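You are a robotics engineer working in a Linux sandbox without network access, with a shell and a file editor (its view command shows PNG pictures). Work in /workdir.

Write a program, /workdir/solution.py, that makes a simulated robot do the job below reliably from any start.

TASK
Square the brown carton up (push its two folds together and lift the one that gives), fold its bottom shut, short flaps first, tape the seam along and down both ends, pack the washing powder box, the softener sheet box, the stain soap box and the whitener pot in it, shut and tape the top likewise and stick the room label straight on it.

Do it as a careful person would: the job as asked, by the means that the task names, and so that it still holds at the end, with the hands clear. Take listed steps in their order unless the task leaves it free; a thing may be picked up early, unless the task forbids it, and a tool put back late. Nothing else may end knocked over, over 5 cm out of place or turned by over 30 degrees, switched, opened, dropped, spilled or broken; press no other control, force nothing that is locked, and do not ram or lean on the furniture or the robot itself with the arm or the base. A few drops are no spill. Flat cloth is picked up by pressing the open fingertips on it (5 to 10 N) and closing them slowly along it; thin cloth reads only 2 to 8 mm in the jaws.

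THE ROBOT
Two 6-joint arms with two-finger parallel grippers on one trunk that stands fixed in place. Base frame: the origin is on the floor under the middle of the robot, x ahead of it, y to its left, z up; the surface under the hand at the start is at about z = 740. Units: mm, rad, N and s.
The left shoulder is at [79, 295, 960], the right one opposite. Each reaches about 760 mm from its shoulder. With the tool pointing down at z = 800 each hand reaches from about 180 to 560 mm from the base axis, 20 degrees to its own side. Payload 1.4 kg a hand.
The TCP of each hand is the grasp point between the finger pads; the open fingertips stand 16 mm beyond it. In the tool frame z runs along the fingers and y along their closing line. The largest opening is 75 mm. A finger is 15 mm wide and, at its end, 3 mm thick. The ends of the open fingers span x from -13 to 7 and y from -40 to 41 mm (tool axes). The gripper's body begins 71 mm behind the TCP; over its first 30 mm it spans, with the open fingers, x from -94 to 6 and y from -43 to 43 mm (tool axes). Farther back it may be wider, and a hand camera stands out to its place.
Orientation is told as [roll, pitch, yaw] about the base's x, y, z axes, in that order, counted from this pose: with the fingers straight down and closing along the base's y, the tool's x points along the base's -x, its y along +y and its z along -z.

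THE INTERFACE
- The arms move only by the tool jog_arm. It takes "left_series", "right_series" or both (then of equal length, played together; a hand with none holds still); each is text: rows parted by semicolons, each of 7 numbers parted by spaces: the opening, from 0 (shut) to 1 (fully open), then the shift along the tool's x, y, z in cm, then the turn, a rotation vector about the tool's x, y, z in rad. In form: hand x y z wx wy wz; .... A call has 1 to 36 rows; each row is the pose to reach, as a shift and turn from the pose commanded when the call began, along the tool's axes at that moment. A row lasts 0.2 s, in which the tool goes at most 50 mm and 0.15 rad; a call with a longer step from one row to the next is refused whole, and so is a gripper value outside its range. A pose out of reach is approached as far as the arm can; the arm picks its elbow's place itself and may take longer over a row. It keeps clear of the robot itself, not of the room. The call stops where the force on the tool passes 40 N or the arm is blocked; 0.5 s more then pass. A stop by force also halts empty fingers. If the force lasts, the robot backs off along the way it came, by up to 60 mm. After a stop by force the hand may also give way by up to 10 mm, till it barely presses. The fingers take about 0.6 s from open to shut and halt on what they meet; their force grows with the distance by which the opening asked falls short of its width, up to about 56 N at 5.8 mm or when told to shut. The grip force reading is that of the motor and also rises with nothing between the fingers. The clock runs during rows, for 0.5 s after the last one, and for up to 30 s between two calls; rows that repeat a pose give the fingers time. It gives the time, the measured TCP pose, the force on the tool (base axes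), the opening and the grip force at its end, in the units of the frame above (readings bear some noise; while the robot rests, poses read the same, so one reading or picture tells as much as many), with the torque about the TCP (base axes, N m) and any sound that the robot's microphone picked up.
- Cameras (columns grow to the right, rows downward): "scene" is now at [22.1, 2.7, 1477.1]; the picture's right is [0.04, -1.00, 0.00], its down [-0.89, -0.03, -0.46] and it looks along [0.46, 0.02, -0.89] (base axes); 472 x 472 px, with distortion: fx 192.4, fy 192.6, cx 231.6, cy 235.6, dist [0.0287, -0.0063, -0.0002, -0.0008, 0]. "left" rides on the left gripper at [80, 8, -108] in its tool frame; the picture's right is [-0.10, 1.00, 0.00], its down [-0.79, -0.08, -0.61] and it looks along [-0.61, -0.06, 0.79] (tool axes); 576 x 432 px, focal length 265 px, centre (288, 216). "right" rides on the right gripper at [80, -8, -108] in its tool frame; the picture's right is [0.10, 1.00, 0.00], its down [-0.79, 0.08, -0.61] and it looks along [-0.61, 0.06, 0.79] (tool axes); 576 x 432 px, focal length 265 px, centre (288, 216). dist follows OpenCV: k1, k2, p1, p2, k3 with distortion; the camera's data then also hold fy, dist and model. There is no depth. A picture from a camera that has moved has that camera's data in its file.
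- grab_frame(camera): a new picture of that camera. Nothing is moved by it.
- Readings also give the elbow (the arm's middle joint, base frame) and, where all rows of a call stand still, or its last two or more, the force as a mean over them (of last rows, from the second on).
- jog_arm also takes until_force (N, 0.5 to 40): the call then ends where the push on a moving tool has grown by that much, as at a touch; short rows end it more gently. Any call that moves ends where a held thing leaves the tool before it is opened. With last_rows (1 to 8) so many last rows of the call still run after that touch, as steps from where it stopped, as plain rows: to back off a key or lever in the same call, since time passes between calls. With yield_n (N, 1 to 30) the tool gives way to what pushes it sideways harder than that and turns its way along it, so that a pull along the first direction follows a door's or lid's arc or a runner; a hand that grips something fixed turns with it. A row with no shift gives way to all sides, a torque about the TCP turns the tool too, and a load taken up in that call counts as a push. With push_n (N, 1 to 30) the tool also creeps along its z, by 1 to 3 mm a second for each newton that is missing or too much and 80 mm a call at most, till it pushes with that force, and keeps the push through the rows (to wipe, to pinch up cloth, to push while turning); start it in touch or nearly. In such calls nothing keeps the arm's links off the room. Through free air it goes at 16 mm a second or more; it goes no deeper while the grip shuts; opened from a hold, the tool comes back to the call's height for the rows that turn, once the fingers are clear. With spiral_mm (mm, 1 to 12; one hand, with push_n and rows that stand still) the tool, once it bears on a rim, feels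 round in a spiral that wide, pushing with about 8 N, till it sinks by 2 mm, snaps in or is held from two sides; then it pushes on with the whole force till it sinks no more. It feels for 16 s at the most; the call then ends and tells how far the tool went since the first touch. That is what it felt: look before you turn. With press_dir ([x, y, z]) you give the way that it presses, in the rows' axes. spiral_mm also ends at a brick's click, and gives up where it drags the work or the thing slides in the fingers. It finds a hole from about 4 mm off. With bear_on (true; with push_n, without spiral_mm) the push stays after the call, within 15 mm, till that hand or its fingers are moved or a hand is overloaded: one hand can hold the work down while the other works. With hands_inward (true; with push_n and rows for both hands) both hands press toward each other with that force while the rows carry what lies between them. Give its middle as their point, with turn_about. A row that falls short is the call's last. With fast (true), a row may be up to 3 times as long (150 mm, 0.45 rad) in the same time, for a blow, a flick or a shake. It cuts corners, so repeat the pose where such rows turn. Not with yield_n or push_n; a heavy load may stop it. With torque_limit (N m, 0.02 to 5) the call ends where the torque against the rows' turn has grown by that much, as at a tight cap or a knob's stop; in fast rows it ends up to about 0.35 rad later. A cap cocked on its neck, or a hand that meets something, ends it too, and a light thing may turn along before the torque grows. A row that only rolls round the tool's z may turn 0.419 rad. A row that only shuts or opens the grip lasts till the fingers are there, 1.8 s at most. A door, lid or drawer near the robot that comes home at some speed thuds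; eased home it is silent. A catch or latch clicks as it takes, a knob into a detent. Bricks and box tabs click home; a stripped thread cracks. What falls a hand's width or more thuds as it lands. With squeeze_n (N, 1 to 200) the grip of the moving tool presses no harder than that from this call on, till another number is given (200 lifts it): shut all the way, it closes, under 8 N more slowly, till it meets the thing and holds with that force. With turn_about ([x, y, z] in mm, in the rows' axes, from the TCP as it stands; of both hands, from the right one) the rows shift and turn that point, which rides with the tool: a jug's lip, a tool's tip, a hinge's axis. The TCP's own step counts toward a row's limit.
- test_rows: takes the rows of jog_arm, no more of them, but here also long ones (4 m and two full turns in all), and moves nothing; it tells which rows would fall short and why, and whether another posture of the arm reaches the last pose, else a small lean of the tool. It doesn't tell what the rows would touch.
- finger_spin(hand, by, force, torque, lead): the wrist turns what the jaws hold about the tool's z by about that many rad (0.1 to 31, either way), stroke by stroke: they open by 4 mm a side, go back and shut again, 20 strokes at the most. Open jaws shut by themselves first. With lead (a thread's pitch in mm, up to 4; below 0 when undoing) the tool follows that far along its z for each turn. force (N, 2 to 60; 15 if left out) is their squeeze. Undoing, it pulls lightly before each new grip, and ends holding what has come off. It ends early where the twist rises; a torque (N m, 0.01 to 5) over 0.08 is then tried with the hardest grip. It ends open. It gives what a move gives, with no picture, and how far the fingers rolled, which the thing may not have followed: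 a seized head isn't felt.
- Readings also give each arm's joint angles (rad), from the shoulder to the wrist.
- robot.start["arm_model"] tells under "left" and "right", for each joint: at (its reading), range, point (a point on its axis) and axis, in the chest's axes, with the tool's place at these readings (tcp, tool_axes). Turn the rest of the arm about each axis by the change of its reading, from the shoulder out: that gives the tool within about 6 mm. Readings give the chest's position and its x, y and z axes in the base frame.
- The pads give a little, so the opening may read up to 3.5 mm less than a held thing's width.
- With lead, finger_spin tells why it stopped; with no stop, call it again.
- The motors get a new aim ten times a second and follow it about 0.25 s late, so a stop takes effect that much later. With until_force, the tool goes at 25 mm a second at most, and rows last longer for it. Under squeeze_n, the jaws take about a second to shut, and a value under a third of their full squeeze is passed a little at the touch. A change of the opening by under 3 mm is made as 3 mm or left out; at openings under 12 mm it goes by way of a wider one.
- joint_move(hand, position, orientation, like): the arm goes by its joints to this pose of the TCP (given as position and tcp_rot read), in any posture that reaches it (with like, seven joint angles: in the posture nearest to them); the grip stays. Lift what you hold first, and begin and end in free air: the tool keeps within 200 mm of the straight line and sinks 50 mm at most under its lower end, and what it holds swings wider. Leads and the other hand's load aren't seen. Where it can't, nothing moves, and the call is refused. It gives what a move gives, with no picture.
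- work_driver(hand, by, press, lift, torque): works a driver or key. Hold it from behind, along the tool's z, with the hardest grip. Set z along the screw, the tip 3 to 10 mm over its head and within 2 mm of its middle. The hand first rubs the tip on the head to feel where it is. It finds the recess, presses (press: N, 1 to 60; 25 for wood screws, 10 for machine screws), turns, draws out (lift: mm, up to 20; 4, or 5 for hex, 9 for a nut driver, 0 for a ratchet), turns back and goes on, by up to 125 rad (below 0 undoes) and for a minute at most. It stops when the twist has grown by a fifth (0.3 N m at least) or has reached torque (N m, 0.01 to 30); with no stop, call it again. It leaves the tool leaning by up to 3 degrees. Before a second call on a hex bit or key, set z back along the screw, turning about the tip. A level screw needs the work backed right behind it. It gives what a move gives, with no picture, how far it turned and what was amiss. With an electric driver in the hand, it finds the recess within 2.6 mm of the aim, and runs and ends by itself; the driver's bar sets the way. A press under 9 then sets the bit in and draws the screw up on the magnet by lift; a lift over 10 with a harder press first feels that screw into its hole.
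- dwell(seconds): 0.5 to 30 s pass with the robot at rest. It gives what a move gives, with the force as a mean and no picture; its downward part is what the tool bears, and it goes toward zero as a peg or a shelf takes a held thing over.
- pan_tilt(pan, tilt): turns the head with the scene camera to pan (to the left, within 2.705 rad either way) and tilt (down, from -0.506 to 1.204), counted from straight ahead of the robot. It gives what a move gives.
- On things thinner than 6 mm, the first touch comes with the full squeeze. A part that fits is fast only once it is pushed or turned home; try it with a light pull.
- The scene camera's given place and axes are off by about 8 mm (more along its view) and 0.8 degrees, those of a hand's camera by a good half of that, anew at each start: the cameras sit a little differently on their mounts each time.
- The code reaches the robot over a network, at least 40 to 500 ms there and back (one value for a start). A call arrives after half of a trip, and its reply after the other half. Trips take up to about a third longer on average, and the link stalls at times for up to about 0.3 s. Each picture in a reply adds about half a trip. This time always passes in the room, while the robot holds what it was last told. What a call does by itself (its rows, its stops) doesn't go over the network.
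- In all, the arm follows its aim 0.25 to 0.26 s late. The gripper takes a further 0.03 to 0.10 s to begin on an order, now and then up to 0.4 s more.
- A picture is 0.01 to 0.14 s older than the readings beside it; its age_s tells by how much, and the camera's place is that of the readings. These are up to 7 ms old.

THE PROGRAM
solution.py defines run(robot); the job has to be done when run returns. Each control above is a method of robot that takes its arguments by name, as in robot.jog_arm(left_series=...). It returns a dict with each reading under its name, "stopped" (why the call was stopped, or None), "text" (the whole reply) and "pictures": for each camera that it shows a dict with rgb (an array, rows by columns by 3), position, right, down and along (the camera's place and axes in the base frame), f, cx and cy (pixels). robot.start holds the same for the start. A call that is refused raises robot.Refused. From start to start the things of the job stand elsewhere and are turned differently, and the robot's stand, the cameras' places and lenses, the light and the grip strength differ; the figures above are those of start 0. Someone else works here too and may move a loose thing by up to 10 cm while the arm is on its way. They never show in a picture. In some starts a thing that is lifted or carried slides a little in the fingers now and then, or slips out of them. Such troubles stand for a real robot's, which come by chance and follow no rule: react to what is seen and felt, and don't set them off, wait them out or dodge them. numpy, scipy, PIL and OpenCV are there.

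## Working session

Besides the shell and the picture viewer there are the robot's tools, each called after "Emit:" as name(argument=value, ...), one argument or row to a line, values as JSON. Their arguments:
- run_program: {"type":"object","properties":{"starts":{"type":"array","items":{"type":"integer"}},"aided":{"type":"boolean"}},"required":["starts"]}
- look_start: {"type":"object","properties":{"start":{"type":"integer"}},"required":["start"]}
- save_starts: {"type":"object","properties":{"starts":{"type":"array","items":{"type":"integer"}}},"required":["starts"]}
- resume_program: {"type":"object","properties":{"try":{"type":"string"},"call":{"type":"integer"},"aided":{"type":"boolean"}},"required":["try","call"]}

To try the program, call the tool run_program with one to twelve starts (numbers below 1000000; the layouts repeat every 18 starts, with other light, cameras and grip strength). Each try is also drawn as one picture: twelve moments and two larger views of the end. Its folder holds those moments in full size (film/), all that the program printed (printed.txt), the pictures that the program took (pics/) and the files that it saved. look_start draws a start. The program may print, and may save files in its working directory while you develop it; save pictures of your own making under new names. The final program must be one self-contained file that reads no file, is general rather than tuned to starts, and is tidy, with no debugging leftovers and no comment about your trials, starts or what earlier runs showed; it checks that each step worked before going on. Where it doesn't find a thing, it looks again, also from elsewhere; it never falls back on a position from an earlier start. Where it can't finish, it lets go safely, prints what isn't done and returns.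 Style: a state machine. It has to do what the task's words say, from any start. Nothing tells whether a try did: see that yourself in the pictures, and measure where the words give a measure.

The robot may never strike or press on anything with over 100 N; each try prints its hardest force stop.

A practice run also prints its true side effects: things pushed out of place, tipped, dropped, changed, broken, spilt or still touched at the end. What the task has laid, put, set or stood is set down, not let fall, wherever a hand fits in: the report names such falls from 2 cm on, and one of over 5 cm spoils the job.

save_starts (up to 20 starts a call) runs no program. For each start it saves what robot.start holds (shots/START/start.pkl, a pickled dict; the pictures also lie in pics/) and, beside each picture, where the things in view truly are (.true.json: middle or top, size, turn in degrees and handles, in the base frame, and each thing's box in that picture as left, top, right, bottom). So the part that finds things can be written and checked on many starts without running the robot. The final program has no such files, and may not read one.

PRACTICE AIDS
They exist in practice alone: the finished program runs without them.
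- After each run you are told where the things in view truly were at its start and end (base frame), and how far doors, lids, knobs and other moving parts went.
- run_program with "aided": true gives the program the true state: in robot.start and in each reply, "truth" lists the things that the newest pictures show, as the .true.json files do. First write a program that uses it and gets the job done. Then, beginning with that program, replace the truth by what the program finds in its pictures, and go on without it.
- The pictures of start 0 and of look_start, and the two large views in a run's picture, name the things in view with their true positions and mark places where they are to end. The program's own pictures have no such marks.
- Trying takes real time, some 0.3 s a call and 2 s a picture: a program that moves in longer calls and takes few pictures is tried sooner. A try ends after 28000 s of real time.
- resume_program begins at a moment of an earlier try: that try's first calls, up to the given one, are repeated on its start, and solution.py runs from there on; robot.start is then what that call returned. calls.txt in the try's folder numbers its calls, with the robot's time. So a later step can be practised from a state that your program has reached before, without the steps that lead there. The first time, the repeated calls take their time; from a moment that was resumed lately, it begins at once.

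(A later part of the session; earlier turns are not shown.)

```bash
cd /workdir && cat src/b_see.py
```

```text
# ---------------------------------------------------------------- pictures

# Colours are log(red / green) and log(blue / green), counted from the table's grey.
BROWN, RED, ORANGE = (0.21, -0.28), (0.78, -0.06), (0.56, -0.51)
BLUE, PINK, YELLOW, GREEN, TEAL = (-0.4, 0.5), (0.45, 0.25), (0.17, -1.3), (-0.75, -0.52), (-0.3, 0.0)
CARD_FACE, PRINTED, PAPER = 'lit card', 'lit, with white print', 'paper'


class View:
    """A picture with its camera; hidden marks the pixels in which the robot sees itself."""

    def __init__(self, picture):
        self.rgb = picture['rgb'].astype(np.float32)
        self.position = vec(*picture['position'])
        self.axes = np.column_stack([picture['right'], picture['down'], picture['along']])
        self.focal = vec(picture['f'], picture.get('fy', picture['f']))
        self.middle = vec(picture['cx'], picture['cy'])
        self.dist = vec(*picture.get('dist', np.zeros(5)))
        self.from_above = self.position[2] > 1400
        self.hidden = np.zeros(self.rgb.shape[:2], np.uint8)
        self.white = np.full(3, 150.0)
        self.shares = {}

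    def posed(self, position, axes):
        view = copy.copy(self)
        view.position, view.axes = position, axes
        return view

    def nudged(self, by):
        """With the camera shifted (mm) and turned (mrad) along its own axes."""
        return self.posed(self.position + self.axes @ by[:3], self.axes @ from_rotvec(by[3:] / 1000))

    def depth(self, points):
        return (points - self.position) @ self.axes[:, 2]

    def project(self, points):
        local = (np.atleast_2d(points) - self.position) @ self.axes
        x, y = (local[:, :2] / np.maximum(local[:, 2:], 5)).T
        if self.dist.any():
            k1, k2, p1, p2, _ = self.dist
            r2 = np.minimum(x * x + y * y, 4)
            gain = 1 + k1 * r2 + k2 * r2 * r2
            x, y = (x * gain + 2 * p1 * x * y + p2 * (r2 + 2 * x * x),
                    y * gain + p1 * (r2 + 2 * y * y) + 2 * p2 * x * y)
        return self.middle + self.focal * np.column_stack([x, y])

    def on_level(self, pixels, z):
        """Where the rays through these pixels meet the height z."""
        flat = ((np.atleast_2d(pixels) - self.middle) / self.focal).reshape(-1, 1, 2)
        flat = cv2.undistortPoints(flat, np.eye(3), self.dist).reshape(-1, 2)
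        rays = np.column_stack([flat, np.ones(len(flat))]) @ self.axes.T
        return self.position + rays * (z - self.position[2]) / np.minimum(rays[:, 2:], -1e-3)

    def paint(self, faces):
        mask = np.zeros(self.hidden.shape, np.uint8)
        for face in faces:
            cv2.fillConvexPoly(mask, np.round(self.project(face) * 8).astype(np.int32), 1, shift=3)
        return mask

    def hide(self, solids, margin):
        for points in solids:
            points = points[self.depth(points) > 15]
            if len(points) > 2:
                cv2.fillConvexPoly(self.hidden, cv2.convexHull(self.project(points).astype(np.int32)), 1)
        self.hidden = cv2.dilate(self.hidden, np.ones((2 * margin + 1,) * 2, np.uint8))

    def sample(self, image, pixels, outside=0.0):
        return map_coordinates(image, [pixels[..., 1], pixels[..., 0]], order=1, cval=outside, output=np.float32)

    def sees(self, points):
        return (self.sample(self.hidden, self.project(points), 1) < 0.01) & (self.depth(points) > 15)

    def table_colours(self):
        points = grid(range(230, 700, 10), range(-450, 450, 10), [TABLE])
        pixels = self.project(points[self.sees(points)]).astype(int)
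        return self.rgb[pixels[:, 1], pixels[:, 0]]

    def chroma(self):
        logs = np.log(self.rgb / self.white.astype(np.float32) + 0.05)
        return logs[..., ::2] - logs[..., 1:2]

    def brightness(self):
        return (self.rgb / self.white.astype(np.float32)).mean(2)

    def light(self, points):
        return float(np.median(self.sample(self.brightness(), self.project(points))))

    def likeness(self, colour, slack):
        chroma, strength = self.chroma(), norm(colour)
        along = chroma @ vec(*colour) / strength
        across = np.abs(chroma @ vec(-colour[1], colour[0])) / strength
        share = np.clip(along / strength, 0, 1) * np.clip(2 - across / (0.04 + slack * np.abs(along)), 0, 1)
        return share * np.clip(6.5 - 3 * along / strength, 0, 1) if colour == BROWN else share

    def share(self, colour):
        """How much of a colour each pixel has, from 0 to about 1."""
        if colour not in self.shares:
            if colour == CARD_FACE:
                share = self.share(BROWN) * np.minimum(self.brightness(), 1)
            elif colour == PAPER:
                share = np.clip(((self.rgb / self.white).max(2) - 0.65) / 0.7, 0, 1)
            elif colour[0] == PRINTED:
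                share, light = self.likeness(colour[1], 0.4), (self.rgb / self.white).max(2)
                share = share * np.clip(2.5 * light / np.percentile(np.r_[light[share > 0.8], 1], 70) - 1, 0, 1)
                share = np.clip(np.maximum(1.3 * share, (self.brightness() - 1.05) / 0.35), 0, 1)
            else:
                share = self.likeness(colour, 0.25)
            self.shares[colour] = share.astype(np.float32)
        return self.shares[colour]

    def patches(self, colour, z, least):
        """The patches of a colour that cover at least so many mm2 at height z, as points on that level."""
        mask = ((self.share(colour) > 0.6) & (self.hidden == 0)).astype(np.uint8)
        count, labels, stats, _ = cv2.connectedComponentsWithStats(mask, connectivity=4)
        found = []
        for label in np.nonzero(stats[1:, cv2.CC_STAT_AREA] >= 12)[0] + 1:
            points = self.on_level(np.argwhere(labels == label)[:, ::-1].astype(float), z)
            middle = points.mean(0)
            area = cv2.contourArea(cv2.convexHull(points[:, :2].astype(np.float32)))
            if area >= least and 120 < middle[0] < 800 and abs(middle[1]) < 650:
                found.append((area, points))
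        return [points for _, points in sorted(found, key=lambda item: -item[0])]


def table_grey(views):
    """The colour that the bare table has in these pictures of one camera."""
    colours = np.vstack([view.table_colours() for view in views])
    colours = colours[(colours.mean(1) > 80) & (colours.mean(1) < 225)]
    chroma = np.log(colours[:, ::2] + 1) - np.log(colours[:, 1:2] + 1)
    centre = vec(-0.06, 0.03)
    for radius in (0.2, 0.15, 0.08, 0.05, 0.04):
        near = np.linalg.norm(chroma - centre, axis=1) < radius
        centre = chroma[near].mean(0)
    return np.median(colours[near], axis=0)


class Edges:
    """Points on the outline of some faces, each paired with the nearest edge of a colour in the picture."""

    def __init__(self, view, faces, colour, reach):
        corners = view.project(np.vstack(faces))
        spots, first = [], 0
        for face in faces:
            for i in range(len(face)):
                a, b = first + i, first + (i + 1) % len(face)
                count = int(np.clip(norm(corners[b] - corners[a]) / 6, 1, 20))
                spots += [(a, b, (k + 0.5) / count) for k in range(count)]
            first += len(face)
        a, b, t = np.array(spots).T
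        self.a, self.b, self.t = a.astype(int), b.astype(int), t[:, None]
        pixels = self.pixels(view, faces)
        normal = (corners[self.b] - corners[self.a])[:, ::-1] * (1, -1)
        normal /= np.linalg.norm(normal, axis=1, keepdims=True) + 1e-9
        painted = view.paint(faces)
        ahead, behind = (view.sample(painted, pixels + s * normal, 1) for s in (2, -2))
        normal *= np.sign(behind - ahead)[:, None]
        keep = (np.minimum(ahead, behind) < 0.05) & (np.maximum(ahead, behind) > 0.5)
        keep &= view.sample(view.hidden, pixels, 1) < 0.01
        self.expected = int(keep.sum())

        steps = np.arange(-reach - 2, reach + 2.1, 0.5)
        lines = pixels[:, None] + steps[:, None] * normal[:, None]
        fall = -2 * gaussian_filter1d(view.sample(view.share(colour), lines), 2, axis=1, order=1)
        fall[view.sample(view.hidden, lines + 2 * normal[:, None], 1) > 0.01] = 0
        best = 3 + (fall * np.exp(-0.5 * (steps / reach) ** 2))[:, 3:-3].argmax(1)
        before, peak, after = (fall[np.arange(len(best)), best + k] for k in (-1, 0, 1))
        keep &= (peak > 0.07) & (peak >= before) & (peak >= after) & (before * after > 0)
        offset = steps[best] + 0.25 * (before - after) / np.minimum(before - 2 * peak + after, -1e-9)
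        self.a, self.b, self.t, self.normal = self.a[keep], self.b[keep], self.t[keep], normal[keep]
        self.found = (pixels + offset[:, None] * normal)[keep]

    def pixels(self, view, faces):
        corners = np.vstack(faces)
        return view.project(corners[self.a] * (1 - self.t) + corners[self.b] * self.t)

    def misses(self, view, faces):
        return ((self.pixels(view, faces) - self.found) * self.normal).sum(1)


@dataclass
class Fit:
    x: np.ndarray
    matched: int
    expected: int

    def good(self, share=0.6, least=25):
        return self.matched >= max(least, share * self.expected)


def fit_outlines(scene, guess, spread, reaches, also=None):
    """Fit parameters x so that the outlines of scene(x), a list of (view, faces, colour), lie on the edges seen.

    spread is how far x may be from the guess, reaches are the search widths (px) of the rounds, and also(x)
    may give further misses.
    """
    guess, spread = np.asarray(guess, float), np.asarray(spread, float)
    x = guess.copy()
    for reach in reaches:
        edges = [Edges(*item, reach) for item in scene(x)]

        def misses(values):
            parts = [e.misses(view, faces) for e, (view, faces, _) in zip(edges, scene(values))]
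            return np.concatenate(parts + ([also(values)] if also else []))

        now = misses(x)
        slopes = np.column_stack([(misses(x + step) - now) * 100 for step in np.diag(spread) / 100])
        step, noise = np.zeros(len(x)), max(1.2, reach / 4)
        for _ in range(6):
            weights = 1 / (1 + ((now + slopes @ step) / noise) ** 2) / noise ** 2
            step = -np.linalg.solve(slopes.T @ (weights[:, None] * slopes) + np.eye(len(x)),
                                    slopes.T @ (weights * now) + (x - guess) / spread)
        x = x + step * spread
    return Fit(x, int((np.abs(misses(x)) < 1.6).sum()), sum(e.expected for e in edges))


def best_overlap(scene, candidates):
    """The candidate whose faces cover most of their colour and least else."""
    def gain(x):
        total = 0.0
        for view, faces, colour in scene(x):
            inside = (view.paint(faces) > view.hidden)
            total += (view.share(colour)[inside] - 0.5).sum() / view.focal[0] ** 2
        return total
    return max(candidates, key=gain)


def fingertips(views):
    """The pixels of the two open fingertips, which stay dark in all pictures of one hand's camera."""
    brightest = np.max([view.rgb.mean(2) for view in views], axis=0)
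    tips = []
    for left in (175, 321):
        window = brightest[150:225, left:left + 80]
        dark = window < (np.percentile(window, 70) + np.percentile(window, 4)) / 2
        labels = cv2.connectedComponents(dark.astype(np.uint8))[1]
        rows, columns = np.nonzero(labels == np.bincount(labels[-1], dark[-1]).argmax())
        tips.append((left + columns[rows <= rows.min() + 3].mean(), 150 + rows.min()))
    return np.array(tips)


# ---------------------------------------------------------------- shapes

LONG, SHORT, HEIGHT, FLAP, CARD = 220.0, 150.0, 96.0, 75.0, 3.3
NEAR, FAR, RIGHT, LEFT = range(4)


def placed(faces, origin, R):
    return [origin + face @ R.T for face in faces]


def strip(half, y0, z0, y1, z1):
    return np.array([(-half, y0, z0), (half, y0, z0), (half, y1, z1), (-half, y1, z1)])


FLAT_TOP = [strip(120, 182.5, 7.5, 36, 12.5), strip(123.5, 36, 12.5, -184, 12.5)]


def flat_faces(x, y, yaw):
    """The upper side of the flat carton; its short wall lies on the left."""
    return placed(FLAT_TOP, vec(x, y, TABLE), rz(yaw))


def disc(centre, radius, z):
    return np.array([centre + (radius * cos(a), radius * sin(a), z) for a in range(0, 360, 15)])


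def oblong(x0, y0, x1, y1, z):
    return np.array([(x0, y0, z), (x1, y0, z), (x1, y1, z), (x0, y1, z)], float)


def prism(top, depth):
    bottom = top - depth * UP
    return [top, bottom] + [np.array([top[i - 1], top[i], bottom[i], bottom[i - 1]]) for i in range(len(top))]


# The gun's x runs from its handle towards its roller, its z across the tape.
ROLLER, HUB, GUN_LEVEL = vec(141.5, -50.5, 0), vec(35.5, 8.5, 0), TABLE + 29
GUN_FACES = {RED: [disc(HUB, 37, 23.5)] + prism(oblong(-152, -27.7, -27, -6.3, 17.5), 35),
             ORANGE: prism(disc(HUB, 54, 24), 48)}
GUN_POINTS = np.vstack([disc(centre, radius, z)[::2] for centre, radius in ((HUB, 54), (ROLLER, 12)) for z in (-29, 29)]
                       + [grid((-153, -93, -33), (-29, -5), (-17, 17))])


def gun_scene(views, gun):
    return [(view, placed(faces, gun.p, gun.R), colour) for view in views for colour, faces in GUN_FACES.items()]


def lying_gun(x, y, yaw):
    return Aim(vec(x, y, GUN_LEVEL), rz(yaw))


# The label's x runs along it, from the end that overhangs its feeder.
LABEL_LENGTH, LABEL_LEVEL = 114.0, TABLE + 75
LABEL = oblong(-57, -38, 57, 38, 0)
LABEL_BODY, LABEL_HEADER = grid((-50, -25, 0, 25), (-31, 31), [0]), grid((42, 50), (-28, 0, 28), [0])
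FEEDER_RIM = np.vstack([grid((-15, 20, 55), (-46, 46), [0]), grid([66], (-25, 25), [0])])
FEEDER_SIDES = np.vstack([grid((-15, 25, 60), [55], (-30, -55)), grid([-28], (-10, 35), [-62])])


def lying_label(x, y, yaw, rise=0):
    return Aim(vec(x, y, LABEL_LEVEL + rise), rz(yaw))


def label_scene(views, label):
    return [(view, placed([LABEL], label.p, label.R), PAPER) for view in views]


def label_likeness(view, places, yaw):
    """How much each of these places looks like a white label with a teal header on a dark feeder."""
    def seen(image, spots, outside):
        points = (places[:, None] + spots @ rz(yaw).T).reshape(-1, 3)
        values = np.where(view.sees(points), view.sample(image, view.project(points)), outside)
        return values.reshape(len(places), -1).mean(1)

    light = np.minimum(view.brightness(), 1.3)
    return (seen(light, LABEL_BODY, 0) - seen(light, FEEDER_RIM, 1) - seen(light, FEEDER_SIDES, 1)
            + 0.5 * seen(view.share(TEAL), LABEL_HEADER, 0))


def feeder_block(label, overhang=0):
    return Block(label.at(vec(23 - overhang / 2, 0, -37)), label.R, vec(54 + overhang / 2, 56, 38))


@dataclass(frozen=True)
class Good:
    """A thing to be packed: its length, width and height, and the y and z of its foot's place in the carton."""
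    name: str
    colour: tuple
    size: tuple
    seat: tuple

    @property
    def round(self):
        return self.size[0] == self.size[1]

    def top(self):
        x, y, z = vec(*self.size) / 2
        return disc(np.zeros(3), x, z) if self.round else oblong(-x, -y, x, y, z)

    def corners(self):
        return np.vstack([self.top(), self.top() * (1, 1, -1)])

    def lying(self, x, y, yaw):
        return Aim(vec(x, y, TABLE + 4 + self.size[2] / 2), rz(yaw))


GOODS = (Good('washing powder box', BLUE, (100, 52, 32), (35, 0)),
         Good('softener sheet box', PINK, (95, 50, 26), (-33, 0)),
         Good('stain soap box', YELLOW, (72, 46, 26), (-33, 26)),
         Good('whitener pot', GREEN, (51, 51, 40), (34, 32)))


@dataclass
class Carton:
    """The opened carton: x runs along its long walls, z along the tube, and the flaps count from straight."""
    centre: np.ndarray
    R: np.ndarray
    corner: float = 90.0
    upper: tuple = (0, 0, 0, 0)
    lower: tuple = (0, 0, 0, 0)

    @property
    def yaw(self):
        return heading(self.R[:, 1]) - 90

    def at(self, x, y, z):
        return self.centre + self.R @ vec(x, y, z)

    def wall(self, index):
        """The middle of a wall, its outward normal and its half length along it, in the carton's axes."""
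        along = vec(sin(self.corner), cos(self.corner), 0)
        sign = 1 if index in (FAR, LEFT) else -1
        if index in (NEAR, FAR):
            return sign * along * LONG / 2, sign * EX, EY * SHORT / 2
        return sign * EY * SHORT / 2, sign * np.cross(UP, along), along * LONG / 2

    def faces(self):
        faces = []
        for index in range(4):
            middle, normal, half = self.wall(index)
            rise = UP * HEIGHT / 2
            middle = middle + normal * CARD / 2
            faces.append(np.array([middle - half - rise, middle + half - rise, middle + half + rise,
                                   middle - half + rise]))
            for sign, angle in ((1, self.upper[index]), (-1, self.lower[index])):
                hinge = middle + sign * (rise + UP * CARD * sin(angle) * (index in (RIGHT, LEFT)))
                end = hinge + FLAP * (sign * UP * cos(angle) - normal * sin(angle))
                faces.append(np.array([hinge - half, hinge + half, end + half, end - half]))
        return placed(faces, self.centre, self.R)

    def roof(self):
        """The level faces on top, which catch the light."""
        faces = self.faces()
        top = max(face[:, 2].max() for face in faces)
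        return [face for face in faces if face[:, 2].min() > top - 28]

    def panels(self):
        blocks = []
        for a, b, _, d in self.faces():
            R = np.column_stack([unit(b - a), unit(d - a), unit(np.cross(b - a, d - a))])
            blocks.append(Block((b + d) / 2, R, vec(norm(b - a) / 2, norm(d - a) / 2, 1)))
        return blocks

    def bulk(self):
        points = (np.vstack(self.faces()) - self.centre) @ self.R
        low, high = points.min(0), points.max(0)
        return Block(self.centre + self.R @ (low + high) / 2, self.R, (high - low) / 2)

    def flap_point(self, index, inward, up, along=0):
        """A point given from the middle of an upper flap's hinge; along counts to the left or ahead."""
        middle, normal, half = self.wall(index)
        return self.at(*(middle - normal * (inward + CARD / 2) + UP * (HEIGHT / 2 + up) + unit(half) * along))

    def flap_push(self, index, inward, up):
        """The direction that turns an upper flap shut at that point."""
        return self.R @ unit(-self.wall(index)[1] * up - UP * inward)
```

```bash
cd /workdir && cat src/d_job.py
```

```text
# ---------------------------------------------------------------- the job

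FOLD = (LONG + SHORT) / 2 - 1
STANDING = TABLE + FLAP + HEIGHT / 2
CREASE_LEAN = {NEAR: 24, FAR: 14}
# A finger's way over the near flap: inward, up, opening, lean and force.
FOLD_DOWN = ((20, 54, OPEN, 31, 3), (32, 47, OPEN, 29, 4), (43, 34, OPEN, 27, 4), (50, 17, OPEN, 25, 4))
FOLD_FROM_UPRIGHT = ((-35, 62, OPEN, 35, 0), (-8, 58, OPEN, 35, 0), (8, 57, OPEN, 33, 2)) + FOLD_DOWN
FOLD_FROM_OUTSIDE = ((-88, 62, CLOSED, 0, 0), (-86, 20, CLOSED, 0, 0), (-58, 26, CLOSED, 0, 2), (-42, 42, CLOSED, 5, 3),
                     (-24, 53, CLOSED, 12, 3), (-8, 58, 30, 22, 3), (8, 57, 60, 28, 3)) + FOLD_DOWN
NEAR_HOLDING = ((50, 0, OPEN, 24, 4), (46, -9, 64, 24, 5), (44, -9, 53, 24, 5))
# The same over the far flap: inward, up, opening, tilt and force.
FAR_FOLD = ((-30, 92, 14, 48, 0), (-28, 60, 14, 35, 0), (-12, 60, 14, 35, 0), (6, 59, 14, 33, 3), (22, 57, 14, 30, 4),
            (35, 51, 14, 26, 4.5), (46, 42, 14, 21, 4.5), (54, 29, 18, 15, 4.5), (56, 14, 45, 10, 4.5))
LONG_FOLD = ((-35, 62, 0), (-12, 60, 0), (0, 60, 2), (12, 59, 4), (24, 54, 5), (36, 44, 5), (45, 31, 5), (51, 16, 5),
             (53, 4, 5))
LID = HEIGHT / 2 + 4
END = LONG / 2 + 14
GUN_WEIGHT, GRIP_STIFFNESS, TAPE_PRESS = 4.0, 35.0, 8.0
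CLAMP_FORCE, GOODS_SQUEEZE = 4.0, 14
PACK_LEAN, FLOOR = -11, HEIGHT / 2 - 3
HANDLE = vec(-50, -17, 0)
DRAG_GRIP = Aim(vec(-74, -17, 3), tool(0, 8))
WORK_GRIP = Aim(HANDLE + 8 * vec(sin(15), 0, -cos(15)), frame(vec(sin(15), 0, -cos(15)), EX))
SEEN_TIPS = np.array([(4.3, -39.1, 16), (4.3, 39.1, 16)])


class Job:
    """The steps of the job. Each step checks its result and returns the step that comes next."""

    def __init__(self, robot):
        self.rig = Rig(robot)
        self.left, self.right = self.rig.left, self.rig.right
        self.flat = None
        self.carton = None
        self.busy = np.zeros((0, 2))
        self.spot = None
        self.pinched_at = 20
        self.label = None
        self.gun_home = None
        self.gun_rest = None
        self.hold = None
        self.roller_shift, self.give = np.zeros(3), np.zeros(3)
        self.brace = None
        self.laid = None
        self.packed = []
        self.good_hold = None
        self.places = {}
        self.tries = Counter()

    # ------------------------------------------------------------ getting ready

    def blocks(self):
        return [LOW_THINGS] + ([self.carton.bulk()] if self.carton else [])

    def park(self, *names):
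        self.rig.travel(self.blocks(), **{name: replace(self.rig.parked(name), gap=self.rig.arms[name].aim.gap)
                                          for name in names or self.rig.arms})

    def get_ready(self):
        self.rig.call('pan_tilt', pan=0, tilt=HEAD_TILT)
        self.rig.unsure.update(self.rig.arms)
        self.park()
        view = self.rig.snap('scene')
        self.rig.whites['scene'] = view.white = table_grey([view])
        self.flat = self.find_flat(view)
        return self.calibrate

    def find_flat(self, view):
        """Where the flat carton lies: x, y and yaw."""
        def scene(x):
            return [(view.nudged(vec(0, 0, x[3], 0, 0, 0)), flat_faces(*x[:3]), CARD_FACE)]

        def slots(x):
            lines = grid([*range(-112, -55, 6), *range(58, 115, 6)], range(27, 44, 2), [12]) @ rz(x[2]).T
            light = view.sample(view.brightness(), view.project(lines + (x[0], x[1], TABLE))).reshape(-1, 9)
            return np.median(np.ptp(light, axis=1))

        for points in view.patches(BROWN, TABLE + 12, 35000)[:3]:
            (x, y), (a, b), angle = cv2.minAreaRect(points[:, :2].astype(np.float32))
            around = grid(range(-45, 31, 15), range(-60, 61, 15), range(-12, 13, 6), [0])
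            around += x, y, wrap(angle + 90 * (a > b), 180), 0
            fit = fit_outlines(scene, best_overlap(scene, around), (20, 20, 6, 8), (8, 5, 3, 3))
            if fit.good(0.45, 14):
                turned = np.r_[fit.x[:2], wrap(fit.x[2] + 180)]
                return turned if slots(turned) > 1.5 * slots(fit.x) else fit.x[:3]
        raise Trouble('the flat carton is not to be seen')

    def calibration_aims(self, arm, count=7):
        """Poses that show the flat carton from very different postures."""
        middle = vec(*self.flat[:2], TABLE)
        aims = [self.rig.looking(arm, middle, pointing(-arm.side * azimuth, dip, roll), distance)
                for azimuth, dip, roll, distance in grid((0, 35, 70, 100), (30, 50, 70), (-80, -40, 0, 40, 80),
                                                         (320, 400))]
        aims = [aim for aim in aims if arm.room(aim, self.rig.fixed + self.blocks()) > 30
                and PLATFORM.distance(np.linspace(aim.at(arm.camera()), middle - 70 * EX, 20)).min() > 15]
        angles = np.array([joints_for(arm.side, aim.p, aim.R)[0] for aim in aims]) * (2, 2, 2, 1, 1, 0.6)
        apart = np.linalg.norm(angles[:, None] - angles, axis=2)
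        chosen = [int(apart.sum(1).argmin())]
        while len(chosen) < count:
            chosen.append(int(apart[chosen].min(0).argmax()))
        order = min(itertools.permutations(chosen), key=lambda way: apart[way[:-1], way[1:]].sum())
        return [aims[i] for i in order]

    def calibrate(self):
        """Find the errors of the joints and the cameras from pictures of the flat carton."""
        rig, views, tips = self.rig, {}, {}
        for name, arm in rig.arms.items():
            views[name], lags = [], []
            for aim in self.calibration_aims(arm):
                rig.travel(self.blocks(), **{name: aim})
                views[name].append(rig.snap(name))
                lags.append((joints_for(arm.side, *arm.sent)[0] - arm.q) * arm.way)
            self.park(name)
            arm.friction = np.clip((np.median(lags, axis=0) * 3 + FRICTION) / 4, 0.6 * FRICTION, 1.4 * FRICTION)
            rig.whites[name], tips[name] = table_grey(views[name]), fingertips(views[name])
            for view in views[name]:
                view.white = rig.whites[name]
        above = rig.snap('scene')
        before, self.flat = self.flat, self.find_flat(above)
        if (np.abs(self.flat - before) > (8, 8, 4)).any():
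            raise Trouble('the carton was moved')

        def scene(x):
            faces = flat_faces(*x[:3])
            items = [(above.nudged(x[3:9]), faces, CARD_FACE)]
            for (name, arm), own in zip(rig.arms.items(), x[9:].reshape(2, 12)):
                items += [(rig.hand_view(arm, view, own[:6] / 1000, own[6:]), faces, CARD_FACE)
                          for view in views[name]]
            return items

        def tip_misses(x):
            misses = [views[name][0].posed(*views[name][0].mounted).nudged(own[6:]).project(SEEN_TIPS) - tips[name]
                      for name, own in zip(rig.arms, x[9:].reshape(2, 12))]
            return np.tile(np.ravel(misses), 8)

        spread = np.r_[20, 20, 5, 4, 4, 6, 8, 8, 8, ([25] * 6 + [2.5, 2.5, 4, 5, 5, 5]) * 2]
        fit = fit_outlines(scene, np.r_[self.flat, np.zeros(30)], spread, (45, 35, 25, 18, 12, 8, 5, 3, 3), tip_misses)
        if not fit.good(0.55):
            raise Trouble('the pictures of the carton do not agree')
        self.flat, rig.scene_error = fit.x[:3], fit.x[3:9]
        for arm, own in zip(rig.arms.values(), fit.x[9:].reshape(2, 12)):
            arm.offset, arm.mount = own[:6] / 1000, own[6:]
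            arm.aim = replace(arm.now(), gap=arm.aim.gap)
        above = above.nudged(rig.scene_error)
        self.map_table(above)
        self.label = self.see_label(above)
        return self.place_flat

    def map_table(self, view):
        """Note where the table is taken up by other things than the carton, and where the board leans."""
        light = cv2.GaussianBlur(np.log(view.brightness() + 0.05), (0, 0), 0.7)
        marked = np.hypot(*np.gradient(light)) > 0.045
        marked |= np.linalg.norm(cv2.GaussianBlur(view.chroma(), (0, 0), 1.2), axis=2) > 0.13
        ignored = cv2.dilate(view.paint(flat_faces(*self.flat)), np.ones((13, 13), np.uint8))
        marked &= cv2.dilate(view.hidden | ignored, np.ones((3, 3), np.uint8)) == 0
        _, labels, stats, _ = cv2.connectedComponentsWithStats(marked.astype(np.uint8))
        marked &= stats[labels, cv2.CC_STAT_AREA] > 20
        points = view.on_level(np.argwhere(marked)[:, ::-1].astype(float), TABLE)[:, :2]
        self.busy = points[(np.abs(points - (480, 0)) < (320, 550)).all(1)]
        ahead = self.busy[(self.busy[:, 0] > 480) & (np.abs(self.busy[:, 1] + 60) < 120), 0]
        if len(ahead):
            foot = vec(np.percentile(ahead, 2), -60, TABLE)
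            self.rig.fixed = [PLATFORM, MAST, Block(foot + ry(40) @ vec(40, 0, 160), ry(40), vec(40, 270, 170))]

    def free_place(self, wish, leeway, areas):
        """The place nearest to the wish around which these areas (least x and y, greatest x and y) are bare."""
        def cost(place):
            off = self.busy - place
            return norm(place - wish) + sum(np.maximum(0, np.c_[off - area[:2], area[2:] - off].min(1)).sum()
                                            for area in np.array(areas))
        return min(grid(*(np.arange(-way, way + 1, 10) for way in leeway)) + wish, key=cost)

    # ------------------------------------------------------------ squaring the carton

    def place_flat(self):
        """Slide the flat carton under two fingertips to where there is room to open it."""
        goal = self.free_place(vec(400, -60), (10, 90), [(-135, -200, 135, 200), (-45, -275, 40, 235)])
        self.spot = vec(*self.free_place(vec(400, -35), (20, 40), [(-135, -100, 135, 100)]), TABLE)
        for _ in range(10):
            x, y, yaw = self.flat
            if np.abs(goal - (x, y)).max() < 12 and abs(yaw) < 3:
                return self.open_carton
            turn, start = float(np.clip(-yaw, -28, 28)), vec(x, y, TABLE)
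            ahead = float(np.clip((400 - x) / 2, -35, 55))

            def tips(t, height, press=0):
                aims = {}
                for name, arm in self.rig.arms.items():
                    first = start + rz(-turn / 2) @ vec(ahead, arm.side * 100, 0)
                    last = vec(*goal, TABLE) + rz(turn / 2) @ vec(ahead, arm.side * 100, 0)
                    force = press * (0.5 * (t > 0) * unit(last - first) - UP)
                    R = tool(0, -10, turn * (t - 0.5) - arm.side * 10)
                    aims[name] = put(first + (last - first) * t + UP * height, R, CLOSED, force)
                return aims

            self.rig.travel(self.blocks(), **tips(0, 100))
            self.rig.move(**tips(0, 25))
            self.rig.move(rows=3, **tips(0, 11, 6))
            self.rig.move(pace=15, rows=2, hold=2, **tips(1, 11, 6))
            self.rig.move(rows=2, hold=0, **tips(1, 14))
            self.rig.move(rows=3, hold=0, **tips(1, 100))
            self.stand_back()
            self.flat = self.find_flat(self.rig.snap('scene'))
        raise Trouble('the flat carton does not slide')

    def stand_back(self, *names):
        """Take hands out of the view from above."""
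        goals = {}
        for name in names or self.rig.arms:
            arm = self.rig.arms[name]
            goals[name] = Aim(vec(370, self.spot[1] + arm.side * 290, 960), tool(0, -15, -10 * arm.side))
        self.rig.travel(self.blocks(), **goals)

    def open_carton(self):
        """Push the two folds together, lift the left one and bring it up until the tube stands on a short wall.

        The right fold rests a little above the table. It gives most easily to a fingertip's edge at its middle,
        so one right finger stands on the table and holds the other at that height.
        """
        rig, Y = self.rig, rz(self.flat[2])
        side, middle = Y[:, 1], vec(*self.flat[:2], TABLE)
        jaws, tilt = ((17, 23), (14, 23), (CLOSED, 5), (21, 23))[self.tries['opening'] % 4]
        self.tries['opening'] += 1

        def at(y, z, x=-20):
            return middle + Y @ vec(x, y, z)

        def lifter(out, height, force=(0, 0, 0)):
            return put(at(FOLD + out - height ** 2 / 440, height), Y @ tool(-30), 40, force, finger(40))

        def pusher(out, height, force=(0, 0, 0)):
            return put(at(-FOLD - 3 - out, height + jaws * sin(tilt)), Y @ ry(-6) @ tool(tilt), jaws, force,
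                       finger(jaws))

        def tips():
            return [arm.now().at(finger(arm.width)) for arm in (self.left, self.right)]

        def outs():
            return (tips()[0] - middle) @ side - FOLD, (middle - tips()[1]) @ side - FOLD - 3

        def squeeze(push, height):
            flex = 0.3 * (push - 7)
            rig.move(rows=2, left=lifter(left_out - flex, height, push * (UP * (height - 20) / 370 - side)),
                     right=pusher(right_out - flex, floor, push * (side - 0.1 * UP)))
            if sum(outs()) < left_out + right_out - 20 - 2 * flex:
                raise Trouble('a finger slipped over its fold')

        def raised(corner, push, shift=0.0, lift=0.0, lean=5.0):
            foot = at(-FOLD - 4 + shift + lift * cos(corner), lift)
            top = at(-FOLD + SHORT + shift + LONG * cos(corner), 2 + LONG * sin(corner), -20 * ramp(corner, 90, 45))
            grip = top - (2 + 14 * ramp(corner, 45, 95)) * (side * cos(corner) + UP * sin(corner))
            along, k, early = unit(foot - top), ramp(corner, 18, 90), ramp(corner, 40, 18)
            wide, narrow = 40 + 26 * ramp(corner, 45, 80), CLOSED + (jaws - CLOSED) * early
            lean += (tilt - 5) * early
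            return dict(left=put(grip + 2 * side * ramp(corner, 45, 95), Y @ ry(-25 * k) @ tool(-30), wide,
                                 push * along, finger(wide)),
                        right=put(foot + UP * narrow * sin(lean), Y @ ry(-6 - 4 * k) @ tool(lean), narrow,
                                  -push * (along @ side) * side + (2 if lift else -2) * UP, finger(narrow)))

        rig.travel(self.blocks(), left=lifter(20, 100), right=pusher(20, 100))
        rig.move(left=lifter(14, 25), right=pusher(16, 25))
        rig.move(rows=3, left=lifter(12, 0, -3 * UP), right=pusher(14, 0, -3 * UP))
        floor = tips()[1][2] - TABLE - jaws * sin(tilt)
        if max(floor, tips()[0][2] - TABLE) > 5:
            raise Trouble('a finger did not get down to the table')
        for _ in range(2):
            left_out, right_out = outs()
            slack = max(0, left_out + right_out + 6) / 2
            rig.move(rows=4, left=lifter(left_out - slack, 0, -7 * side - 2.5 * UP),
                     right=pusher(right_out - slack, 0, 7 * side - 2.5 * UP))
        left_out, right_out = outs()
        if left_out + right_out < -30:
            raise Trouble('a finger slipped over its fold')
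        for push, height in ((10, 14), (14, 26), (21, 30)):
            squeeze(push, height)
        while push < 30 and max(norm(arm.force) for arm in rig.arms.values()) < (27 if tilt > 5 else 33):
            push, height = push + 3, height + 1.5
            squeeze(push, height)
        squeeze(push - 4, 48)
        squeeze(16, 62)
        middle = middle + side * (left_out - right_out) / 2
        for corner, push in ((20, 12), (25, 8), (35, 6), (45, 4)):
            rig.move(rows=3, **raised(corner, push))
        if not 320 < norm(np.subtract(*tips())) < 359 + left_out + right_out:
            for height in (110, 70, 30, 6):
                rig.move(rows=3, left=lifter(height ** 2 / 1100, height, -4 * side))
            raise Trouble('the fold did not give')
        rig.move(rows=3, **raised(56, 3))
        rig.move(rows=3, **raised(64, 1))
        rig.move(rows=3, **raised(66, 1, -5, 26, 12))
        if tips()[1][2] < TABLE + floor + 13:
            rig.move(rows=2, **raised(66, 0, -5, 38, 12))
        shift = self.spot[1] + 135 - middle[1]
        for station in ((72, 1, shift / 2, 26, 25), (80, 1, shift, 26, 35), (89, 1, shift, 24, 45),
                        (97, 1, shift, 22, 50)):
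            rig.move(rows=3, pace=20, hold=0, **raised(*station))

        top = at(-FOLD + SHORT + shift + LONG * cos(97) - 50, 3 + LONG * sin(97), 0)
        rig.move(rows=4, left=put(top, Y @ ry(-25) @ tool(-20), 66, -7 * UP, finger(66, -1)))
        rig.move(rows=3, right=[self.right.aim.shifted(-40 * side + 15 * UP).slack(),
                                self.right.aim.shifted(-100 * side + 130 * UP).slack()])
        self.carton = Carton(at(-FOLD + SHORT / 2 + shift + LONG / 2 * cos(99), 2 + LONG / 2 * sin(99), 0),
                             Y @ ry(-90), 99)
        return self.stand_up

    def see_carton(self, views, prior, spread=(25, 25, 10, 0.01), around=((0, 0, 0, 0),), flaps=()):
        """The carton that fits the pictures best.

        It may differ from the prior in x, y, yaw and corner, and in the angles of the upper flaps that are named.
        """
        def shape(x):
            upper = vec(*prior.upper)
            upper[list(flaps)] += x[4:]
            return replace(prior, centre=prior.centre + vec(x[0], x[1], 0), R=rz(x[2]) @ prior.R,
                           corner=prior.corner + x[3], upper=tuple(upper))

        def scene(x):
            faces, roof = shape(x).faces(), shape(x).roof()
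            return [(view, faces, BROWN) for view in views] + [(view, roof, CARD_FACE) for view in views if roof]

        start = best_overlap(lambda x: scene(x)[:len(views)], np.pad(around, ((0, 0), (0, len(flaps)))))
        fit = fit_outlines(scene, start, (*spread, *[15] * len(flaps)), (16, 10, 7, 5, 3, 3)[2 - len(views):])
        return shape(fit.x), fit

    def flap_pinch(self, carton, gap, back=0.0, tilt=0.0):
        """The right hand's slanting hold on the upper far flap."""
        up = vec(sin(tilt), 0, cos(tilt))
        R = carton.R @ frame(EY * sin(55) - up * cos(55), -EY * cos(55) - up * sin(55))
        place = carton.flap_point(FAR, -47 * sin(0.7 * tilt), 47 * cos(0.7 * tilt), self.pinched_at)
        return put(place + carton.R @ up * back, R, gap, point=vec(0, 0, 10))

    def take_upper_flap(self, tube):
        """Pinch the flap that points at the robot from the top of the carton, which stands on an end."""
        rig, self.pinched_at = self.rig, 20
        rig.travel([LOW_THINGS] + tube.panels(), right=self.flap_pinch(tube, 60, 75, 22))
        rig.move(pace=15, right=self.flap_pinch(tube, 60, 0, 22))
        self.pinch_flap(self.right)

    def pinch_flap(self, arm):
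        self.rig.move(rows=5, **{arm.name: replace(arm.aim, gap=PINCH)})
        if arm.width < 1.6:
            raise Trouble(f'the {arm.name} hand missed the flap')

    def swing_up(self, tube, hanging):
        """Turn the carton by a quarter turn, so that the flap in the right hand points up."""
        way = []
        for t in np.linspace(0, 1, 13)[1:]:
            centre = tube.centre + (hanging.centre - tube.centre) * t + UP * 40 * sin(180 * t) ** 0.6
            R = rz(tube.yaw * (1 - t) + hanging.yaw * t) @ ry(90 * t - 90)
            way.append(self.flap_pinch(Carton(centre, R, tube.corner + (hanging.corner - tube.corner) * t), PINCH, 0,
                                       22 - 14 * ramp(t, 0, 0.35)))
        self.rig.move(right=way)
        self.carton = hanging

    def let_go_of_flap(self):
        hold = replace(self.right.now(), gap=30)
        self.rig.move(rows=3, right=hold)
        self.rig.move(hold=0, right=hold.shifted(-75 * hold.R[:, 2]))

    def stand_up(self):
        """Take the tube by a short bottom flap and turn it so that its bottom is up."""
        tube, _ = self.see_carton([self.rig.snap('scene')], self.carton, (8, 12, 4, 5),
                                  grid([0], range(-40, 41, 10), [0], range(-10, 16, 5)))
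        self.carton = tube
        self.take_upper_flap(tube)
        top = self.left.aim.slack()
        self.rig.move(rows=3, hold=0, left=[top.shifted(by) for by in (8 * UP, vec(0, 25, 40), vec(0, 200, 40))])
        self.swing_up(tube, Carton(vec(self.spot[0] - 20, self.spot[1], STANDING + 35), LEVEL, 60))
        return self.square_up

    def square_up(self):
        """Bend the hanging tube far past square with a finger inside, so that it springs back to square."""
        rig, tube = self.rig, self.carton
        seen, _ = self.see_carton([rig.snap('scene')], tube, (10, 20, 4, 15),
                                  grid([0], range(-60, 61, 15), [0], (-12, 0, 12, 24)))
        self.pinched_at += (tube.flap_point(FAR, 0, 0) - seen.flap_point(FAR, 0, 0))[1]

        def bent(corner):
            return replace(tube, corner=corner)

        def inside(corner, inward, up=22):
            return put(bent(corner).flap_point(LEFT, inward, up, -60), pointing(-70, 52, 60), CLOSED)

        rig.move(pace=20, right=self.flap_pinch(tube, PINCH, 0, 8))
        rig.travel(self.blocks(), left=inside(60, 55, 115))
        rig.move(rows=3, hold=0, left=inside(60, 55))
        corners = (60, 75, 90, 105, 120, 135, 145, 153)
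        rig.move(pace=20, left=[inside(c, 9) for c in corners],
                 right=[self.flap_pinch(bent(c), PINCH, 0, 8) for c in corners])
        rig.wait(3)
        corners = (140, 120, 100, 88)
        rig.move(pace=25, left=[inside(c, 9 + 40 * ramp(c, 120, 88)) for c in corners],
                 right=[self.flap_pinch(bent(c), PINCH, 0, 8) for c in corners])
        rig.move(left=[inside(88, 49, 115), inside(88, -130, 115)], hold=0)
        self.carton = Carton(self.spot + UP * (STANDING - TABLE), LEVEL)
        rig.move(pace=20, right=[self.flap_pinch(self.carton, PINCH, 0, 8).shifted(25 * UP),
                                 self.flap_pinch(self.carton, PINCH, 0, 0)])
        self.carton, fit = self.see_carton([rig.snap('scene')], self.carton, (15, 25, 5, 15),
                                           grid([0], (-15, 0, 15), [0], (-15, 0, 15)))
        return self.fold_short_flaps

    # ------------------------------------------------------------ folding flaps

    def over_flap(self, index, inward, up, gap, lean, tilt=6, force=0):
        """One finger at a point over a short flap, the other one towards the outside of the wall."""
        carton, side = self.carton, 1 if index == NEAR else -1
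        R = carton.R @ ry(-lean) @ rx(-side * tilt) @ tool(0, 0, -90 * side)
        return put(carton.flap_point(index, inward, up, (42 - 0.5 * max(0, tilt - 6)) * side), R, gap,
                   force * carton.flap_push(index, inward, up), finger(gap))

    def crease(self, index):
        """The end of the fold of a short flap: the jaws squeeze it towards its wall, so that it stays level."""
        return [self.over_flap(index, inward, up, gap, CREASE_LEAN[index], 6, force) for inward, up, gap, force in
                ((50, -3, OPEN, 4), (48, -18, OPEN, 5), (43, -33, OPEN, 5), (35, -36, 55, 3), (27, -36, 40, 1),
                 (18, -36, 25, 0))]

    @staticmethod
    def resisting(arm, way):
        """Aims that keep a hand where it is, bearing down as it does, against the other hand's level push."""
        place, own = arm.now().at(TIP), arm.aim.load[2] * UP
        return [put(place, arm.aim.R, arm.aim.gap, own - aim.load[:3] * (1, 1, 0)) for aim in way]

    def fold_near_flap(self, stations, ending):
        """Fold the near flap while the right hand holds the far one."""
        rig = self.rig
        way = [self.over_flap(NEAR, inward, up, gap, lean, 6, force) for inward, up, gap, lean, force in stations]
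        way += ending
        rig.travel([LOW_THINGS] + self.carton.panels(), left=way.pop(0))
        rig.follow(left=way, right=self.resisting(self.right, way), repeats=1)
        rig.wait(1)

    def fold_far_flap(self):
        """Let go of the far flap, and fold and crease it while the left hand holds the carton."""
        rig, carton = self.rig, self.carton
        ahead = carton.R[:, 0]
        drift = (self.right.now().at(10 * UP) - carton.flap_point(FAR, -2, 47)) @ ahead
        self.carton = replace(carton, centre=carton.centre + ahead * drift)
        way = [self.over_flap(FAR, inward, up, gap, 15, tilt, force) for inward, up, gap, tilt, force in FAR_FOLD]
        self.let_go_of_flap()
        rig.move(right=way[:2])
        self.carton = replace(carton, centre=carton.centre + ahead * (drift - 4))
        way += self.crease(FAR)
        holding, folding = self.resisting(self.left, way), len(FAR_FOLD)
        rig.follow(right=way[2:folding], left=holding[2:folding], patience=2)
        rig.follow(right=way[folding:], left=holding[folding:], repeats=1)
        rig.wait(3)

    def leave_short_flaps(self, near_rest):
        ends, depth = dict(left=NEAR, right=FAR), dict(left=-33 if near_rest == 90 else -9, right=-33)
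        self.rig.move(rows=4, **{name: self.over_flap(index, 43, depth[name], OPEN, CREASE_LEAN[index])
                                 for name, index in ends.items()})
        self.rig.move(pace=25, hold=0, **{
            name: [self.over_flap(index, inward, up, gap, CREASE_LEAN[index] + lean, tilt) for inward, up, gap, lean, tilt
                   in ((53, 25, OPEN, 0, 6), (70, 95, OPEN, 3, 42), (45, 100, CLOSED, 3, 48))]
            for name, index in ends.items()})
        self.carton = replace(self.carton, upper=(near_rest, 90, 0, 0))
        self.stand_back()
        self.look_at_carton(8)

    def fold_short_flaps(self):
        self.fold_near_flap(FOLD_FROM_UPRIGHT, self.crease(NEAR))
        self.fold_far_flap()
        self.leave_short_flaps(90)
        return self.fold_long_flaps

    def on_long_flap(self, name, stations, along=0):
        """A fingertip at points over the long flap on that hand's side."""
        carton, index = self.carton, LEFT if name == 'left' else RIGHT
        return [put(carton.flap_point(index, inward, up, along),
                    pointing(carton.yaw / 2 - 75 * self.rig.arms[name].side, 18 + 12 * ramp(inward, 0, 50)), CLOSED,
                    force * carton.flap_push(index, inward, up)) for inward, up, force in stations]

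    def fold_long_flaps(self):
        """Push both long flaps shut at once with a fingertip each, so that the light carton stays where it is."""
        ways = {name: self.on_long_flap(name, LONG_FOLD) for name in self.rig.arms}
        self.rig.travel(self.blocks(), **{name: way.pop(0) for name, way in ways.items()})
        self.rig.follow(1, patience=1, **ways)
        return self.leave_long_flaps()

    def leave_long_flaps(self, along=0):
        rig = self.rig
        rig.wait(3)
        rig.move(hold=0, **{name: self.on_long_flap(name, ((40, 42, 0), (-20, 90, 0)), along) for name in rig.arms})
        self.carton = replace(self.carton, upper=(90, 90, 52, 52))
        self.stand_back()
        self.look_at_carton(4)
        return self.take_gun
```

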